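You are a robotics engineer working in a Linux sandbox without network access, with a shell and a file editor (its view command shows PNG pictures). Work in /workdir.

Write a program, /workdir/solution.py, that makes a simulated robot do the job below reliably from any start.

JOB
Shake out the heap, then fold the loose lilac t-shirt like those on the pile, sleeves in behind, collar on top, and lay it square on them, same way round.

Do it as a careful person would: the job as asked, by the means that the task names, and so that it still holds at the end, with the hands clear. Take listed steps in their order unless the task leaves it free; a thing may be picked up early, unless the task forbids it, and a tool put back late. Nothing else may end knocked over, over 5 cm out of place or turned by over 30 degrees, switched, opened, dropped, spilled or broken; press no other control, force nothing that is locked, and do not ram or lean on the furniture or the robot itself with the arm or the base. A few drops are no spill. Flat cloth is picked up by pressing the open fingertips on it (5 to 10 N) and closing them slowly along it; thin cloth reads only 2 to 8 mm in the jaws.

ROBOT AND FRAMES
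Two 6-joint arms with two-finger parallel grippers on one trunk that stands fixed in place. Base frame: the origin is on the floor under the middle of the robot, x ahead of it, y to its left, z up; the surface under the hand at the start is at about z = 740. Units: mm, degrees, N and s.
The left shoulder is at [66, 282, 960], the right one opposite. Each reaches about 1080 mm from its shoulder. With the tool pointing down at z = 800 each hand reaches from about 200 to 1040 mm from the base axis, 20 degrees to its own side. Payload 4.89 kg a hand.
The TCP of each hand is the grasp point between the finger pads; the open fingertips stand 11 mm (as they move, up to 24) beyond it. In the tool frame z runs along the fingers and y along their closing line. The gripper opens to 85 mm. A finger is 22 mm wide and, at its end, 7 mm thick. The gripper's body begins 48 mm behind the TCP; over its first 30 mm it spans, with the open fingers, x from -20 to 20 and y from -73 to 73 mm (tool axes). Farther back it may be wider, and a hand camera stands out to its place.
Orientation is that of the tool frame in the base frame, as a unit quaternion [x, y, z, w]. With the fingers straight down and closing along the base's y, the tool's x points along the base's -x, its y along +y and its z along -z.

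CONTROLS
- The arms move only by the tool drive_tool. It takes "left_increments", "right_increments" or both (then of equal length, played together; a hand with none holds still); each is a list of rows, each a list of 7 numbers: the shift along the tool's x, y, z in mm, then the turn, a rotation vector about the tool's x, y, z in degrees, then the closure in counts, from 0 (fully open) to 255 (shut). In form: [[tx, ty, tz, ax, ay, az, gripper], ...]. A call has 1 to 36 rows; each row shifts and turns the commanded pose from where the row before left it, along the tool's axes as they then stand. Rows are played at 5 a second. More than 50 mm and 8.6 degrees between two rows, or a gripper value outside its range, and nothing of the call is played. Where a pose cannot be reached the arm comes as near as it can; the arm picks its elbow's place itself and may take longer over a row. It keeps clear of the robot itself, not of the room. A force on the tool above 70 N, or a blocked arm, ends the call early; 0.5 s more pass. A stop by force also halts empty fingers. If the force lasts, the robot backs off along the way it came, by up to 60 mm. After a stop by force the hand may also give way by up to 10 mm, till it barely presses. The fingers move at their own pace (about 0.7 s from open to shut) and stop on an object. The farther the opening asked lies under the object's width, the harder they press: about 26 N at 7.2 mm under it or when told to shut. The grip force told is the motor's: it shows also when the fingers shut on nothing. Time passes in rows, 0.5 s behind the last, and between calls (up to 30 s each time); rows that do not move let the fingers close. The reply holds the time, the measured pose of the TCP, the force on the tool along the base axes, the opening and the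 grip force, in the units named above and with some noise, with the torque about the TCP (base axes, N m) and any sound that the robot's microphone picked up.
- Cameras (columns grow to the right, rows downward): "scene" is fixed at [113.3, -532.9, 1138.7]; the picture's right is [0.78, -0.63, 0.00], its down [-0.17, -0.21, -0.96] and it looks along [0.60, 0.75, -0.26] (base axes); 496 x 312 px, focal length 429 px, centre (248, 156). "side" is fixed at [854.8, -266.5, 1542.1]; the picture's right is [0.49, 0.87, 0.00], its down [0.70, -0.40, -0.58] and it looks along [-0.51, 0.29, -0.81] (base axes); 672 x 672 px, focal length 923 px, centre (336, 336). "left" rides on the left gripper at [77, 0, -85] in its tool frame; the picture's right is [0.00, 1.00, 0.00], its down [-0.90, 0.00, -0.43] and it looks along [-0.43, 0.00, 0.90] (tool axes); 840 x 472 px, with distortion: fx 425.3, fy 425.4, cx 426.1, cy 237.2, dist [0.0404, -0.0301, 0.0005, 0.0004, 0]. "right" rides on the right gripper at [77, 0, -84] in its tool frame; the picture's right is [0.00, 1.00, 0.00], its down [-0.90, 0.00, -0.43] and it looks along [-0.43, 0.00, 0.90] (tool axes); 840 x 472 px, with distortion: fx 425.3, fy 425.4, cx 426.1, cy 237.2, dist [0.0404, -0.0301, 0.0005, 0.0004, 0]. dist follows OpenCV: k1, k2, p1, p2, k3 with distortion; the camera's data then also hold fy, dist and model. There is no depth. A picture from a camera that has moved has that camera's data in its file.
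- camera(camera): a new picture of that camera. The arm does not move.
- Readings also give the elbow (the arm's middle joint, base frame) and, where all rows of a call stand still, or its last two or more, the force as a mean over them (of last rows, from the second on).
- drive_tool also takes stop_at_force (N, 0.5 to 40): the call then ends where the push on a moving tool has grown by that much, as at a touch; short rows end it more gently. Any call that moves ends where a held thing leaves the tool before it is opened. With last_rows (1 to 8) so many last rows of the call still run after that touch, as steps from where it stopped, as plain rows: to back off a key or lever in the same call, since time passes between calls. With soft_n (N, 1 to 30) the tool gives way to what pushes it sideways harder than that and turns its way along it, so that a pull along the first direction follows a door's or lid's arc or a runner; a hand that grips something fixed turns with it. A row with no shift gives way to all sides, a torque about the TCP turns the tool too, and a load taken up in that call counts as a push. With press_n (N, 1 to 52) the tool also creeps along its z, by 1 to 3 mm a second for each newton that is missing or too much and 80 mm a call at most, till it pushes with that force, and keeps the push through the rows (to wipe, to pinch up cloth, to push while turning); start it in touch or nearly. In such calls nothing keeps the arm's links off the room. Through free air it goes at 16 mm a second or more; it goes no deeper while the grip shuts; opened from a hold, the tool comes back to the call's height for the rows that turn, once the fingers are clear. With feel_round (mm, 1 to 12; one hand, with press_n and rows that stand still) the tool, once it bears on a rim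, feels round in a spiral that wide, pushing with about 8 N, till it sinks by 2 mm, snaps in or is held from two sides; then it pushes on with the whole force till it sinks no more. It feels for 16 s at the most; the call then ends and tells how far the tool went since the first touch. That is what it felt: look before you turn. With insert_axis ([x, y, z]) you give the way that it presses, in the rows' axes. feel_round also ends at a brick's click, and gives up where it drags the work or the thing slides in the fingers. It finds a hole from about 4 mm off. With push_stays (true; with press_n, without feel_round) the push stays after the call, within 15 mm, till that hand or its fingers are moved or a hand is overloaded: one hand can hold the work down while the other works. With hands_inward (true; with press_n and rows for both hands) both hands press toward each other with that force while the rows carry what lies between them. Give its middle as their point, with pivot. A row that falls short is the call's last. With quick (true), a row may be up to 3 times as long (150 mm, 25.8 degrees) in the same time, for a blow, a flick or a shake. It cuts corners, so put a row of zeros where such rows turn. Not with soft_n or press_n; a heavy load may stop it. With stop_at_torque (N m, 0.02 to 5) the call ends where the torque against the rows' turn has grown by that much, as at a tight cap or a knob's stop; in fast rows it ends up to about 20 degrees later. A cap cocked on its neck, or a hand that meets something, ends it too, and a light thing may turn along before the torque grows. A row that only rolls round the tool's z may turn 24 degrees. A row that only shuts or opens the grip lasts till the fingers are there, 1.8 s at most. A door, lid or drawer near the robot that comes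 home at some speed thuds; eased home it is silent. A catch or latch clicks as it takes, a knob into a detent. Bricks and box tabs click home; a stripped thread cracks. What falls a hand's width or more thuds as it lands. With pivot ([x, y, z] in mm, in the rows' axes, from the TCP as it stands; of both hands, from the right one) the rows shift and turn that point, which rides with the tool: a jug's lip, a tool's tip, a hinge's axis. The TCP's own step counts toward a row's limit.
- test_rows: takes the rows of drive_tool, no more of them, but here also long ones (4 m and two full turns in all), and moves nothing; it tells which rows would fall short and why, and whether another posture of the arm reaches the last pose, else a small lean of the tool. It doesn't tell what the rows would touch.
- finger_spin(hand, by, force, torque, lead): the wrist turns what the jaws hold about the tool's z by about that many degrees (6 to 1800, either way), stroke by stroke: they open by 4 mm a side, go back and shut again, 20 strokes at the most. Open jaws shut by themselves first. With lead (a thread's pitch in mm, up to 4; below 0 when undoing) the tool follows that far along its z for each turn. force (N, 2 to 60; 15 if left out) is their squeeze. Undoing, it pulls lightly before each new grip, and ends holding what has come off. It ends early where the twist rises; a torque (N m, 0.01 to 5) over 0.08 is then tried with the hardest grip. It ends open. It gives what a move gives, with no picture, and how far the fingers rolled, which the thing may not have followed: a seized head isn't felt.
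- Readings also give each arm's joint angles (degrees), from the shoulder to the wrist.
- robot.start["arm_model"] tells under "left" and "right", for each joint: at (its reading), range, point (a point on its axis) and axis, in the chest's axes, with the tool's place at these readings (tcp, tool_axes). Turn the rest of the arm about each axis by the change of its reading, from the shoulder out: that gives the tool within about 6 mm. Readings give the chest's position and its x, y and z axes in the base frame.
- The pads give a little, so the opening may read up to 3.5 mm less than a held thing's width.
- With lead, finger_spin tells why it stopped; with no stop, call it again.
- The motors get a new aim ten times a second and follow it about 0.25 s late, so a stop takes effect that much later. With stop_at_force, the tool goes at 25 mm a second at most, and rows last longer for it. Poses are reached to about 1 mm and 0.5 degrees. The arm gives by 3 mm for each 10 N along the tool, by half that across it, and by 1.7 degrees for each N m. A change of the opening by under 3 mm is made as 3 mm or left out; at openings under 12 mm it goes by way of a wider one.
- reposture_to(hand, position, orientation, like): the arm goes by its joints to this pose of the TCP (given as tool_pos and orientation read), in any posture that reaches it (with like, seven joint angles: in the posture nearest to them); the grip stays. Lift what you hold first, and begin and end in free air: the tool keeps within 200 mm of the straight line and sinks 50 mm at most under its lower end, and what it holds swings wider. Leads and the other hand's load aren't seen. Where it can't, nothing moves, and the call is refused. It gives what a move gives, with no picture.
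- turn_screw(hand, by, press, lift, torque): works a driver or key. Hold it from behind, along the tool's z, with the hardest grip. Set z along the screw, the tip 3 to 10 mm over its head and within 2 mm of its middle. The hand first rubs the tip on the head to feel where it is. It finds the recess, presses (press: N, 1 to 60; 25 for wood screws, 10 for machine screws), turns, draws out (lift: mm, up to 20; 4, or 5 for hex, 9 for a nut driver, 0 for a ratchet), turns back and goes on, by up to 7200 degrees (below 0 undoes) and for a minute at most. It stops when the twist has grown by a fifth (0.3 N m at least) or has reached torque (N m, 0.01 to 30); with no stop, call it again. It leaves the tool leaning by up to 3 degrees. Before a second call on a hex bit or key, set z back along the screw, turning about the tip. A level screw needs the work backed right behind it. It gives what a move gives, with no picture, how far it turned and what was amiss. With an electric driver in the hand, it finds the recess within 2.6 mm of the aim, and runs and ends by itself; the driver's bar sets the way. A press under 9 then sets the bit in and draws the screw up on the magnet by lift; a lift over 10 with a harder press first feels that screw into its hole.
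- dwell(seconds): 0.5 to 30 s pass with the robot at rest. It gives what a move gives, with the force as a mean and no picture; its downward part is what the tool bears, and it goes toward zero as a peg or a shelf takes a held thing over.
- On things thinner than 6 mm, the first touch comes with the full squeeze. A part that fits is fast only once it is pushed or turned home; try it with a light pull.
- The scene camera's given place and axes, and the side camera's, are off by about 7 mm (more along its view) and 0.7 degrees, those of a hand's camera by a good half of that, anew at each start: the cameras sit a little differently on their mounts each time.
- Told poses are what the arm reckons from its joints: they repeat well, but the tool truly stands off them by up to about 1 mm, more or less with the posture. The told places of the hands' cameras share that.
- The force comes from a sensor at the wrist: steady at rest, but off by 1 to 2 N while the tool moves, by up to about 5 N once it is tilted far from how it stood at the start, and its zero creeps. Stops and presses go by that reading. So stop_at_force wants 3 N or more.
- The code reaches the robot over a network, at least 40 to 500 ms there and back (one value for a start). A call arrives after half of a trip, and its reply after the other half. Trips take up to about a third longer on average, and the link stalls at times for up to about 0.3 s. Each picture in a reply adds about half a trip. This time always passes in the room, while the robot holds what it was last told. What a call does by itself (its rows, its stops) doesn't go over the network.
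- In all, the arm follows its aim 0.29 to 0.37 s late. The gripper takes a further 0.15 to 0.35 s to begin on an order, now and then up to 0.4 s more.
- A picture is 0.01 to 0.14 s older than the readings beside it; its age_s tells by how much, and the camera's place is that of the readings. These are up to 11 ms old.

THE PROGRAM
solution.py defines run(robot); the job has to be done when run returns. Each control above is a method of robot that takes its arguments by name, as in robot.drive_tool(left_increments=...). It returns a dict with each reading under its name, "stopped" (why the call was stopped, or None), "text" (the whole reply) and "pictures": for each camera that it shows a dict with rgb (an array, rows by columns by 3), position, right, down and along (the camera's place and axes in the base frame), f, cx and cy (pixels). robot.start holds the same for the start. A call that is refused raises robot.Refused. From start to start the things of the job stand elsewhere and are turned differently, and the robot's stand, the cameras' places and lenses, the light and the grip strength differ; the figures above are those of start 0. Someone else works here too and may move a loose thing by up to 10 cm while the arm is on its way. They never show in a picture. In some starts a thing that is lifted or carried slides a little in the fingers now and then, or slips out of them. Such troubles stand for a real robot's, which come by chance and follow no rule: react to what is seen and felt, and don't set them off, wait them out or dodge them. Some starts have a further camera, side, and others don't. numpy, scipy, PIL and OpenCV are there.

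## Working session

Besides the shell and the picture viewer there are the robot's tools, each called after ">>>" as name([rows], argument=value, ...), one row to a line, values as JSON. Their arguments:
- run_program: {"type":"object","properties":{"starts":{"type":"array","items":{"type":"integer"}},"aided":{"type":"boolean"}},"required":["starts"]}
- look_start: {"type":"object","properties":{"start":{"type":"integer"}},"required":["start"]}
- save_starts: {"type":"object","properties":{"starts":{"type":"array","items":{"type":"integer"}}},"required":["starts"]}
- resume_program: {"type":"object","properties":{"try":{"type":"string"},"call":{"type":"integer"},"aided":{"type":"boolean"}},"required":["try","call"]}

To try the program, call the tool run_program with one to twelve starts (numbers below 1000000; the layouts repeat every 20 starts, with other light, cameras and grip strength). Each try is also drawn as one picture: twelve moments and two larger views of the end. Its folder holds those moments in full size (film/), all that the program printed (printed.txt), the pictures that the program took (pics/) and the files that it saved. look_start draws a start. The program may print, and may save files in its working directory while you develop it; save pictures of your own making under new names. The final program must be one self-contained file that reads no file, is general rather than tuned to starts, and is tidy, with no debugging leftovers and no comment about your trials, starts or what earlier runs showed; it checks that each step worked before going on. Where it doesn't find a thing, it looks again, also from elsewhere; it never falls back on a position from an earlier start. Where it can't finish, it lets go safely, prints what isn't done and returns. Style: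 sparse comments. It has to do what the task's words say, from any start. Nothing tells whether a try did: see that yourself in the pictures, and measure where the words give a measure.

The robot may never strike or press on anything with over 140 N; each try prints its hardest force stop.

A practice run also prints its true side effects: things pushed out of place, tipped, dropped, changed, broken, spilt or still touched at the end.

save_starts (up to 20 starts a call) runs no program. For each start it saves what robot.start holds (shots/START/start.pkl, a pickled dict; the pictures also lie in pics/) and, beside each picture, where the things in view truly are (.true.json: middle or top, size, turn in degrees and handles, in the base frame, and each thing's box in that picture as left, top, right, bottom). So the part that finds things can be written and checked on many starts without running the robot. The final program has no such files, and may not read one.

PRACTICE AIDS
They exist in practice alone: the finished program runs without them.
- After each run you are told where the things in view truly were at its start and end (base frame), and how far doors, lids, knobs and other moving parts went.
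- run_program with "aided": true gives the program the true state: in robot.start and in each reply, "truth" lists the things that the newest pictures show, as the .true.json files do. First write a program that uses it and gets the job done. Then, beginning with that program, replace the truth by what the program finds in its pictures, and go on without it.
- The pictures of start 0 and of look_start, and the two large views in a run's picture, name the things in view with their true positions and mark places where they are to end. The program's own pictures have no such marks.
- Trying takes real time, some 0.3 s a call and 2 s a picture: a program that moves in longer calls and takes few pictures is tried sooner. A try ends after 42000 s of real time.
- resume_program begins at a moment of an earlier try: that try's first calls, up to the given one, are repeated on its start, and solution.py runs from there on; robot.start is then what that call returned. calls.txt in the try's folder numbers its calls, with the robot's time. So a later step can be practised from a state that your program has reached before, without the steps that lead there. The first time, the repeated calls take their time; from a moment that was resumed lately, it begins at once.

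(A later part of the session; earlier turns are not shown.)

```bash
cd /workdir; mkdir -p dev; cat > dev/summ.py <<'E'
import pickle, json, sys, numpy as np, cv2
for i in range(20):
    d=pickle.load(open(f'shots/{i}/start.pkl','rb'))
    t=json.load(open(f'shots/{i}/pics/000_scene.true.json'))
    print(i,'L',d['left_tool_pos'],d['left_orientation'],'R',d['right_tool_pos'],d['right_orientation'],d['chest position'], list(d['pictures']))
    for th in t['things']:
        print('    ',{k:v for k,v in th.items() if k not in('box','corners')})
    print('    scene',d['pictures']['scene']['position'],d['pictures']['scene']['along'],d['pictures']['scene']['f'],d['pictures']['scene']['rgb'].shape, 'side',(d['pictures']['side']['position'],d['pictures']['side']['along'],d['pictures']['side']['f']) if 'side' in d['pictures'] else None, d['pictures']['left']['f'])
E
python3 dev/summ.py
cat > dev/mont.py <<'E'
import cv2, numpy as np, sys
def mont(files,cols,w,out,labels=None):
    ims=[]
    for k,f in enumerate(files):
        im=cv2.imread(f) if isinstance(f,str) else f
        if im is None: im=np.zeros((100,100,3),np.uint8)
        im=cv2.resize(im,(w,int(im.shape[0]*w/im.shape[1])),interpolation=cv2.INTER_AREA)
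        cv2.putText(im,labels[k] if labels else str(k),(4,16),0,0.5,(0,255,255),1)
        ims.append(im)
    h=max(i.shape[0] for i in ims)
    rows=(len(ims)+cols-1)//cols
    M=np.zeros((rows*h,cols*w,3),np.uint8)
    for k,im in enumerate(ims):
        M[(k//cols)*h:(k//cols)*h+im.shape[0],(k%cols)*w:(k%cols+1)*w]=im
    cv2.imwrite(out,M)
if __name__=='__main__':
    import os
    out,cols,w=sys.argv[1],int(sys.argv[2]),int(sys.argv[3])
    fs=sys.argv[4:]
    mont(fs,cols,w,out,['/'.join(f.split('/')[-3::2]) for f in fs])
E
for c in scene side left right; do python3 dev/mont.py dev/m_$c.png 4 440 $(for i in $(seq 0 19); do echo shots/$i/pics/000_$c.png; done); done
```

```text
0 L [706.7, 314.2, 986.8] [0.0, 1.0, 0.0, 0.0] R [522.2, -201.8, 1076.3] [0.0, 1.0, 0.001, 0.0] [-0.1, -0.2, 960.0] ['scene', 'right', 'left', 'side']
     {'name': 'lilac t-shirt', 'centre': [500.0, 52.0, 784.0], 'top_z': 884.0, 'own_corners': [[406.0, 44.0, 744.0], [510.0, 71.0, 742.0], [419.0, -73.0, 752.0], [431.0, 112.0, 741.0]], 'lies_open': 0.12, 'neck': [609.0, 21.0, 745.0]}
     {'name': 'folded lilac t-shirt', 'centre': [497.0, 445.0, 769.0], 'size': [286.0, 372.0, 20.0], 'yaw': -93.0, 'tilt': 0, 'foot_top_z': [760.0, 779.0]}
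     {'name': 'folded lilac t-shirt', 'centre': [513.0, 444.0, 749.0], 'size': [286.0, 372.0, 20.0], 'yaw': -96.0, 'tilt': 0, 'foot_top_z': [736.0, 762.0]}
    scene [ 113.3 -532.9 1138.7] [ 0.6046  0.7518 -0.2633] 428.6 (312, 496, 3) side (array([ 854.8, -266.5, 1542.1]), array([-0.5081,  0.2893, -0.8112]), 923.2) 425.3
1 L [580.2, 212.9, 1020.9] [0.0, 1.0, 0.0, 0.0] R [699.5, -236.3, 993.4] [0.0, 1.0, 0.0, 0.0] [0.0, -0.2, 960.1] ['scene', 'right', 'left', 'side']
     {'name': 'lilac t-shirt', 'centre': [500.0, 52.0, 784.0], 'top_z': 884.0, 'own_corners': [[406.0, 44.0, 744.0], [510.0, 71.0, 742.0], [419.0, -73.0, 752.0], [431.0, 112.0, 741.0]], 'lies_open': 0.12, 'neck': [609.0, 21.0, 745.0]}
     {'name': 'folded lilac t-shirt', 'centre': [536.0, 338.0, 769.0], 'size': [286.0, 372.0, 20.0], 'yaw': -83.0, 'tilt': 0, 'foot_top_z': [760.0, 779.0]}
     {'name': 'folded lilac t-shirt', 'centre': [550.0, 351.0, 749.0], 'size': [286.0, 372.0, 20.0], 'yaw': -86.0, 'tilt': 0, 'foot_top_z': [736.0, 762.0]}
    scene [ 185.2 -618.8 1126.8] [ 0.5579  0.7946 -0.2395] 428.6 (312, 496, 3) side (array([ 858.8,  404.3, 1437. ]), array([-0.4648, -0.534 , -0.7063]), 923.2) 425.3
2 L [623.3, 381.5, 1027.3] [0.0, 1.0, -0.001, 0.0] R [522.1, -203.4, 1045.1] [0.0, 1.0, 0.0, 0.0] [-0.0, 0.1, 959.9] ['scene', 'right', 'left', 'side']
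     {'name': 'lilac t-shirt', 'centre': [566.0, 57.0, 784.0], 'top_z': 884.0, 'own_corners': [[660.0, 65.0, 744.0], [556.0, 39.0, 742.0], [647.0, 183.0, 752.0], [635.0, -2.0, 741.0]], 'lies_open': 0.12, 'neck': [457.0, 89.0, 745.0]}
     {'name': 'folded lilac t-shirt', 'centre': [636.0, 452.0, 769.0], 'size': [286.0, 372.0, 20.0], 'yaw': -76.0, 'tilt': 0, 'foot_top_z': [760.0, 779.0]}
     {'name': 'folded lilac t-shirt', 'centre': [648.0, 464.0, 749.0], 'size': [286.0, 372.0, 20.0], 'yaw': -79.0, 'tilt': 0, 'foot_top_z': [736.0, 762.0]}
    scene [ 863.   752.9 1117.9] [-0.393  -0.8923 -0.2224] 428.6 (312, 496, 3) side (array([ 700. , -395.6, 1499.4]), array([-0.2025,  0.5722, -0.7947]), 923.2) 425.3
3 L [588.6, 248.7, 1037.6] [0.001, 1.0, -0.001, -0.001] R [644.8, -264.3, 1082.2] [0.0, 1.0, 0.0, 0.0] [-0.1, -0.2, 959.9] ['scene', 'right', 'left', 'side']
     {'name': 'lilac t-shirt', 'centre': [500.0, 52.0, 784.0], 'top_z': 884.0, 'own_corners': [[406.0, 44.0, 744.0], [510.0, 71.0, 742.0], [419.0, -73.0, 752.0], [431.0, 112.0, 741.0]], 'lies_open': 0.12, 'neck': [609.0, 21.0, 745.0]}
     {'name': 'folded lilac t-shirt', 'centre': [579.0, 478.0, 769.0], 'size': [286.0, 372.0, 20.0], 'yaw': -111.0, 'tilt': 0, 'foot_top_z': [760.0, 779.0]}
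     {'name': 'folded lilac t-shirt', 'centre': [592.0, 486.0, 749.0], 'size': [286.0, 372.0, 20.0], 'yaw': -113.0, 'tilt': 0, 'foot_top_z': [736.0, 762.0]}
    scene [ 170.2 -654.9 1171.2] [ 0.5381  0.7956 -0.2784] 428.6 (312, 496, 3) side (array([ 852.7, -410.6, 1491.3]), array([-0.3892,  0.5687, -0.7247]), 923.2) 425.3
4 L [708.1, 323.8, 992.2] [0.0, 1.0, 0.0, 0.0] R [614.2, -307.2, 975.8] [0.0, 1.0, 0.0, 0.0] [0.0, 0.1, 960.0] ['scene', 'right', 'left', 'side']
     {'name': 'lilac t-shirt', 'centre': [500.0, 53.0, 784.0], 'top_z': 884.0, 'own_corners': [[406.0, 45.0, 744.0], [510.0, 71.0, 742.0], [419.0, -73.0, 752.0], [431.0, 112.0, 741.0]], 'lies_open': 0.12, 'neck': [609.0, 21.0, 745.0]}
     {'name': 'folded lilac t-shirt', 'centre': [520.0, 510.0, 769.0], 'size': [286.0, 372.0, 20.0], 'yaw': -90.0, 'tilt': 0, 'foot_top_z': [760.0, 779.0]}
     {'name': 'folded lilac t-shirt', 'centre': [537.0, 514.0, 749.0], 'size': [286.0, 372.0, 20.0], 'yaw': -92.0, 'tilt': 0, 'foot_top_z': [736.0, 762.0]}
    scene [  44.7  629.1 1062.5] [ 0.7093 -0.6854 -0.1644] 428.6 (312, 496, 3) side (array([ 308. , -484.9, 1529.4]), array([ 0.2714,  0.6957, -0.6651]), 923.2) 425.3
5 L [594.6, 201.2, 1052.9] [0.0, 1.0, 0.0, 0.0] R [531.0, -180.0, 1069.2] [0.0, 1.0, 0.0, 0.0] [-0.1, 0.1, 960.0] ['scene', 'right', 'left', 'side']
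     {'name': 'lilac t-shirt', 'centre': [500.0, 52.0, 784.0], 'top_z': 884.0, 'own_corners': [[406.0, 44.0, 744.0], [510.0, 71.0, 742.0], [419.0, -73.0, 752.0], [431.0, 112.0, 741.0]], 'lies_open': 0.12, 'neck': [609.0, 21.0, 745.0]}
     {'name': 'folded lilac t-shirt', 'centre': [484.0, 405.0, 769.0], 'size': [286.0, 372.0, 20.0], 'yaw': -85.0, 'tilt': 0, 'foot_top_z': [760.0, 779.0]}
     {'name': 'folded lilac t-shirt', 'centre': [499.0, 415.0, 749.0], 'size': [286.0, 372.0, 20.0], 'yaw': -88.0, 'tilt': 0, 'foot_top_z': [736.0, 762.0]}
    scene [ 290.5 -628.6 1074.2] [ 0.3017  0.9366 -0.1784] 428.6 (312, 496, 3) side (array([ 734.1,  433.4, 1422.3]), array([-0.3328, -0.6637, -0.6699]), 923.2) 425.3
6 L [674.2, 313.9, 1030.4] [0.0, 1.0, 0.0, 0.0] R [593.7, -336.0, 1054.3] [0.0, 1.0, -0.001, 0.0] [-0.0, 0.2, 960.0] ['scene', 'right', 'left', 'side']
     {'name': 'lilac t-shirt', 'centre': [500.0, 53.0, 784.0], 'top_z': 884.0, 'own_corners': [[406.0, 45.0, 744.0], [510.0, 71.0, 742.0], [419.0, -73.0, 752.0], [431.0, 112.0, 741.0]], 'lies_open': 0.12, 'neck': [609.0, 21.0, 745.0]}
     {'name': 'folded lilac t-shirt', 'centre': [549.0, 405.0, 769.0], 'size': [286.0, 372.0, 20.0], 'yaw': -102.0, 'tilt': 0, 'foot_top_z': [760.0, 779.0]}
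     {'name': 'folded lilac t-shirt', 'centre': [565.0, 409.0, 749.0], 'size': [286.0, 372.0, 20.0], 'yaw': -105.0, 'tilt': 0, 'foot_top_z': [736.0, 762.0]}
    scene [  85.6  593.3 1260.2] [ 0.6469 -0.6519 -0.3956] 428.6 (312, 496, 3) side (array([ 248.8, -423.5, 1582.1]), array([ 0.4808,  0.4861, -0.7298]), 882.0) 425.3
7 L [718.4, 329.4, 1014.2] [0.001, 1.0, 0.0, 0.0] R [618.7, -183.1, 1076.3] [0.0, 1.0, 0.0, 0.0] [-0.0, 0.1, 960.0] ['scene', 'right', 'left', 'side']
     {'name': 'lilac t-shirt', 'centre': [566.0, 57.0, 784.0], 'top_z': 884.0, 'own_corners': [[660.0, 65.0, 744.0], [556.0, 39.0, 742.0], [647.0, 183.0, 752.0], [635.0, -2.0, 741.0]], 'lies_open': 0.12, 'neck': [457.0, 89.0, 745.0]}
     {'name': 'folded lilac t-shirt', 'centre': [581.0, 535.0, 769.0], 'size': [286.0, 372.0, 20.0], 'yaw': -88.0, 'tilt': 0, 'foot_top_z': [760.0, 779.0]}
     {'name': 'folded lilac t-shirt', 'centre': [597.0, 542.0, 749.0], 'size': [286.0, 372.0, 20.0], 'yaw': -90.0, 'tilt': 0, 'foot_top_z': [736.0, 762.0]}
    scene [  24.2  560.4 1093.2] [ 0.7927 -0.5763 -0.1988] 428.6 (312, 496, 3) side (array([ 100.7, -490.8, 1755.3]), array([ 0.5073,  0.4931, -0.7067]), 923.2) 425.3
8 L [679.5, 314.4, 1080.6] [0.0, 1.0, 0.0, 0.0] R [686.5, -319.3, 1070.9] [-0.001, 1.0, 0.0, 0.0] [-0.2, -0.0, 960.3] ['scene', 'right', 'left', 'side']
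     {'name': 'lilac t-shirt', 'centre': [500.0, 53.0, 784.0], 'top_z': 884.0, 'own_corners': [[406.0, 45.0, 744.0], [510.0, 71.0, 742.0], [419.0, -73.0, 752.0], [431.0, 112.0, 741.0]], 'lies_open': 0.12, 'neck': [609.0, 21.0, 745.0]}
     {'name': 'folded lilac t-shirt', 'centre': [490.0, 422.0, 769.0], 'size': [286.0, 372.0, 20.0], 'yaw': -95.0, 'tilt': 0, 'foot_top_z': [760.0, 779.0]}
     {'name': 'folded lilac t-shirt', 'centre': [507.0, 419.0, 749.0], 'size': [286.0, 372.0, 20.0], 'yaw': -98.0, 'tilt': 0, 'foot_top_z': [736.0, 762.0]}
    scene [ 338.7 -789.6 1070.5] [ 0.3292  0.9325 -0.1484] 428.6 (312, 496, 3) side (array([ 376.5, -447. , 1611.3]), array([ 0.182 ,  0.67  , -0.7197]), 923.2) 425.3
9 L [571.3, 272.4, 1042.9] [-0.002, 1.0, 0.0, 0.0] R [649.7, -305.0, 1076.0] [-0.001, 1.0, 0.0, 0.0] [0.1, -0.0, 960.0] ['scene', 'right', 'left', 'side']
     {'name': 'lilac t-shirt', 'centre': [500.0, 53.0, 784.0], 'top_z': 884.0, 'own_corners': [[406.0, 45.0, 744.0], [510.0, 71.0, 742.0], [419.0, -73.0, 752.0], [431.0, 112.0, 741.0]], 'lies_open': 0.12, 'neck': [609.0, 21.0, 745.0]}
     {'name': 'folded lilac t-shirt', 'centre': [531.0, 342.0, 769.0], 'size': [286.0, 372.0, 20.0], 'yaw': -103.0, 'tilt': 0, 'foot_top_z': [760.0, 779.0]}
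     {'name': 'folded lilac t-shirt', 'centre': [546.0, 347.0, 749.0], 'size': [286.0, 372.0, 20.0], 'yaw': -105.0, 'tilt': 0, 'foot_top_z': [736.0, 762.0]}
    scene [ 271.  -746.  1128.2] [ 0.4011  0.8898 -0.2177] 428.6 (312, 496, 3) side (array([ 800.7,  596. , 1345.5]), array([-0.3592, -0.7666, -0.5323]), 923.2) 425.3
10 L [567.6, 187.9, 1074.3] [0.0, 1.0, 0.0, 0.0] R [651.9, -345.5, 1000.4] [-0.001, 1.0, 0.0, -0.001] [0.2, -0.0, 960.0] ['scene', 'right', 'left', 'side']
     {'name': 'lilac t-shirt', 'centre': [500.0, 53.0, 784.0], 'top_z': 884.0, 'own_corners': [[406.0, 45.0, 744.0], [510.0, 71.0, 742.0], [419.0, -73.0, 752.0], [431.0, 112.0, 741.0]], 'lies_open': 0.12, 'neck': [609.0, 21.0, 745.0]}
     {'name': 'folded lilac t-shirt', 'centre': [511.0, 352.0, 769.0], 'size': [286.0, 372.0, 20.0], 'yaw': -92.0, 'tilt': 0, 'foot_top_z': [760.0, 779.0]}
     {'name': 'folded lilac t-shirt', 'centre': [528.0, 353.0, 749.0], 'size': [286.0, 372.0, 20.0], 'yaw': -94.0, 'tilt': 0, 'foot_top_z': [736.0, 762.0]}
    scene [  77.8  494.6 1151.8] [ 0.6618 -0.6843 -0.3064] 428.6 (312, 496, 3) side (array([ 811.2,  265.9, 1533.3]), array([-0.4238, -0.391 , -0.817 ]), 923.2) 425.3
11 L [518.9, 211.7, 1011.1] [0.0, 1.0, 0.0, 0.0] R [677.3, -356.9, 1074.4] [-0.001, 1.0, -0.002, 0.001] [-0.2, 0.1, 960.1] ['scene', 'right', 'left', 'side']
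     {'name': 'lilac t-shirt', 'centre': [500.0, 53.0, 784.0], 'top_z': 884.0, 'own_corners': [[406.0, 45.0, 744.0], [510.0, 71.0, 742.0], [419.0, -73.0, 752.0], [431.0, 112.0, 741.0]], 'lies_open': 0.12, 'neck': [609.0, 21.0, 745.0]}
     {'name': 'folded lilac t-shirt', 'centre': [505.0, 368.0, 769.0], 'size': [286.0, 372.0, 20.0], 'yaw': -93.0, 'tilt': 0, 'foot_top_z': [760.0, 779.0]}
     {'name': 'folded lilac t-shirt', 'centre': [522.0, 367.0, 749.0], 'size': [286.0, 372.0, 20.0], 'yaw': -96.0, 'tilt': 0, 'foot_top_z': [736.0, 762.0]}
    scene [ 168.  -755.2 1126. ] [ 0.5429  0.8139 -0.2071] 428.6 (312, 496, 3) side (array([ 783.3,  436.5, 1487.7]), array([-0.3753, -0.5809, -0.7223]), 923.2) 425.3
12 L [650.8, 271.4, 974.5] [0.0, 1.0, 0.0, 0.0] R [526.8, -190.7, 1011.7] [0.0, 1.0, 0.0, 0.0] [-0.0, 0.1, 959.8] ['scene', 'right', 'left', 'side']
     {'name': 'lilac t-shirt', 'centre': [566.0, 57.0, 784.0], 'top_z': 884.0, 'own_corners': [[660.0, 65.0, 744.0], [556.0, 39.0, 742.0], [647.0, 183.0, 752.0], [635.0, -2.0, 741.0]], 'lies_open': 0.12, 'neck': [457.0, 89.0, 745.0]}
     {'name': 'folded lilac t-shirt', 'centre': [652.0, 387.0, 769.0], 'size': [286.0, 372.0, 20.0], 'yaw': -89.0, 'tilt': 0, 'foot_top_z': [760.0, 779.0]}
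     {'name': 'folded lilac t-shirt', 'centre': [669.0, 392.0, 749.0], 'size': [286.0, 372.0, 20.0], 'yaw': -92.0, 'tilt': 0, 'foot_top_z': [736.0, 762.0]}
    scene [ 914.1 -493.7 1197.5] [-0.5318  0.7566 -0.3804] 428.6 (312, 496, 3) side (array([ 871.2,  334. , 1482.7]), array([-0.4459, -0.4618, -0.7667]), 923.2) 425.3
13 L [584.3, 268.6, 988.3] [0.001, 1.0, 0.0, 0.001] R [606.7, -227.1, 1041.9] [-0.002, 1.0, 0.0, 0.0] [0.0, 0.0, 959.8] ['scene', 'right', 'left', 'side']
     {'name': 'lilac t-shirt', 'centre': [500.0, 52.0, 784.0], 'top_z': 884.0, 'own_corners': [[406.0, 44.0, 744.0], [510.0, 71.0, 742.0], [419.0, -73.0, 752.0], [431.0, 112.0, 741.0]], 'lies_open': 0.12, 'neck': [609.0, 21.0, 745.0]}
     {'name': 'folded lilac t-shirt', 'centre': [513.0, 499.0, 769.0], 'size': [286.0, 372.0, 20.0], 'yaw': -90.0, 'tilt': 0, 'foot_top_z': [760.0, 779.0]}
     {'name': 'folded lilac t-shirt', 'centre': [530.0, 503.0, 749.0], 'size': [286.0, 372.0, 20.0], 'yaw': -92.0, 'tilt': 0, 'foot_top_z': [736.0, 762.0]}
    scene [ 219.8 -612.4 1180.6] [ 0.4692  0.8277 -0.3078] 428.6 (312, 496, 3) side (array([ 855. ,  393.3, 1456.9]), array([-0.4263, -0.5376, -0.7275]), 923.2) 425.3
14 L [632.5, 282.3, 1009.8] [0.001, 1.0, 0.0, 0.001] R [561.6, -256.4, 1059.7] [0.001, 1.0, 0.0, 0.0] [0.0, -0.1, 960.1] ['scene', 'right', 'left', 'side']
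     {'name': 'lilac t-shirt', 'centre': [500.0, 52.0, 784.0], 'top_z': 884.0, 'own_corners': [[406.0, 44.0, 744.0], [510.0, 71.0, 742.0], [419.0, -73.0, 752.0], [431.0, 112.0, 741.0]], 'lies_open': 0.12, 'neck': [609.0, 21.0, 745.0]}
     {'name': 'folded lilac t-shirt', 'centre': [564.0, 515.0, 769.0], 'size': [286.0, 372.0, 20.0], 'yaw': -106.0, 'tilt': 0, 'foot_top_z': [760.0, 779.0]}
     {'name': 'folded lilac t-shirt', 'centre': [578.0, 522.0, 749.0], 'size': [286.0, 372.0, 20.0], 'yaw': -109.0, 'tilt': 0, 'foot_top_z': [736.0, 762.0]}
    scene [ 149.  -578.4 1233. ] [ 0.5558  0.7467 -0.3654] 428.6 (312, 496, 3) side (array([ 862.6, -471.1, 1381.8]), array([-0.4424,  0.6623, -0.6047]), 923.2) 425.3
15 L [540.2, 249.6, 1004.9] [0.0, 1.0, 0.0, 0.0] R [596.5, -149.2, 1029.5] [0.0, 1.0, 0.0, 0.0] [0.0, -0.1, 960.0] ['scene', 'right', 'left', 'side']
     {'name': 'lilac t-shirt', 'centre': [566.0, 57.0, 784.0], 'top_z': 884.0, 'own_corners': [[660.0, 65.0, 744.0], [556.0, 39.0, 742.0], [647.0, 183.0, 752.0], [635.0, -2.0, 741.0]], 'lies_open': 0.12, 'neck': [457.0, 89.0, 745.0]}
     {'name': 'folded lilac t-shirt', 'centre': [557.0, 509.0, 769.0], 'size': [286.0, 372.0, 20.0], 'yaw': -87.0, 'tilt': 0, 'foot_top_z': [760.0, 779.0]}
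     {'name': 'folded lilac t-shirt', 'centre': [573.0, 516.0, 749.0], 'size': [286.0, 372.0, 20.0], 'yaw': -90.0, 'tilt': 0, 'foot_top_z': [736.0, 762.0]}
    scene [ 359.7  671.6 1092.2] [ 0.2582 -0.9318 -0.255 ] 428.6 (312, 496, 3) side (array([ 886.3, -348.8, 1350. ]), array([-0.5094,  0.5837, -0.6323]), 923.2) 425.3
16 L [655.4, 399.6, 1052.3] [0.001, 1.0, 0.0, 0.0] R [637.8, -271.6, 1065.6] [0.0, 1.0, 0.0, 0.001] [0.0, -0.2, 960.1] ['scene', 'right', 'left', 'side']
     {'name': 'lilac t-shirt', 'centre': [666.0, 57.0, 784.0], 'top_z': 884.0, 'own_corners': [[760.0, 65.0, 744.0], [656.0, 39.0, 742.0], [747.0, 183.0, 752.0], [735.0, -2.0, 741.0]], 'lies_open': 0.12, 'neck': [557.0, 89.0, 745.0]}
     {'name': 'folded lilac t-shirt', 'centre': [711.0, 471.0, 769.0], 'size': [286.0, 372.0, 20.0], 'yaw': -82.0, 'tilt': 0, 'foot_top_z': [760.0, 779.0]}
     {'name': 'folded lilac t-shirt', 'centre': [725.0, 486.0, 749.0], 'size': [286.0, 372.0, 20.0], 'yaw': -84.0, 'tilt': 0, 'foot_top_z': [736.0, 762.0]}
    scene [1012.   761.3 1084. ] [-0.5134 -0.84   -0.1757] 428.6 (312, 496, 3) side (array([ 977.1, -443.2, 1462.4]), array([-0.487 ,  0.6058, -0.6292]), 902.5) 425.3
17 L [593.4, 268.7, 1060.5] [-0.001, 1.0, 0.0, -0.001] R [571.8, -282.7, 1052.9] [0.0, 1.0, 0.0, 0.0] [0.1, 0.2, 960.0] ['scene', 'right', 'left', 'side']
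     {'name': 'lilac t-shirt', 'centre': [550.0, 52.0, 784.0], 'top_z': 884.0, 'own_corners': [[456.0, 44.0, 744.0], [560.0, 71.0, 742.0], [469.0, -73.0, 752.0], [481.0, 112.0, 741.0]], 'lies_open': 0.12, 'neck': [659.0, 21.0, 745.0]}
     {'name': 'folded lilac t-shirt', 'centre': [541.0, 475.0, 769.0], 'size': [286.0, 372.0, 20.0], 'yaw': -92.0, 'tilt': 0, 'foot_top_z': [760.0, 779.0]}
     {'name': 'folded lilac t-shirt', 'centre': [558.0, 476.0, 749.0], 'size': [286.0, 372.0, 20.0], 'yaw': -95.0, 'tilt': 0, 'foot_top_z': [736.0, 762.0]}
    scene [  42.5  475.9 1206. ] [ 0.7374 -0.5787 -0.3483] 428.6 (312, 496, 3) side (array([ 828.1,  448.6, 1458.9]), array([-0.4016, -0.6304, -0.6643]), 923.2) 425.3
18 L [617.8, 295.2, 1000.6] [0.002, 1.0, 0.001, 0.002] R [509.4, -233.5, 1081.6] [0.0, 1.0, 0.0, 0.0] [0.0, -0.0, 959.9] ['scene', 'right', 'left', 'side']
     {'name': 'lilac t-shirt', 'centre': [566.0, 57.0, 784.0], 'top_z': 884.0, 'own_corners': [[660.0, 65.0, 744.0], [556.0, 39.0, 742.0], [647.0, 183.0, 752.0], [635.0, -2.0, 741.0]], 'lies_open': 0.12, 'neck': [457.0, 89.0, 745.0]}
     {'name': 'folded lilac t-shirt', 'centre': [638.0, 449.0, 769.0], 'size': [286.0, 372.0, 20.0], 'yaw': -82.0, 'tilt': 0, 'foot_top_z': [760.0, 779.0]}
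     {'name': 'folded lilac t-shirt', 'centre': [652.0, 463.0, 749.0], 'size': [286.0, 372.0, 20.0], 'yaw': -84.0, 'tilt': 0, 'foot_top_z': [736.0, 762.0]}
    scene [  92.7 -501.3 1194.8] [ 0.6674  0.6741 -0.3165] 428.6 (312, 496, 3) side (array([ 896.8,  515.7, 1381.4]), array([-0.4991, -0.6617, -0.5595]), 923.2) 425.3
19 L [572.4, 346.9, 1054.3] [-0.001, 1.0, 0.0, 0.0] R [645.6, -178.6, 1025.4] [0.0, 1.0, 0.0, 0.001] [-0.1, 0.0, 960.1] ['scene', 'right', 'left', 'side']
     {'name': 'lilac t-shirt', 'centre': [566.0, 57.0, 784.0], 'top_z': 884.0, 'own_corners': [[660.0, 65.0, 744.0], [556.0, 39.0, 742.0], [647.0, 183.0, 752.0], [635.0, -2.0, 741.0]], 'lies_open': 0.12, 'neck': [457.0, 89.0, 745.0]}
     {'name': 'folded lilac t-shirt', 'centre': [544.0, 487.0, 769.0], 'size': [286.0, 372.0, 20.0], 'yaw': -101.0, 'tilt': 0, 'foot_top_z': [760.0, 779.0]}
     {'name': 'folded lilac t-shirt', 'centre': [559.0, 489.0, 749.0], 'size': [286.0, 372.0, 20.0], 'yaw': -103.0, 'tilt': 0, 'foot_top_z': [736.0, 762.0]}
    scene [ 130.3 -503.3 1092. ] [ 0.6612  0.7218 -0.2044] 428.6 (312, 496, 3) side (array([ 836.9,  583.4, 1394.4]), array([-0.4116, -0.6853, -0.6008]), 923.2) 425.3
```

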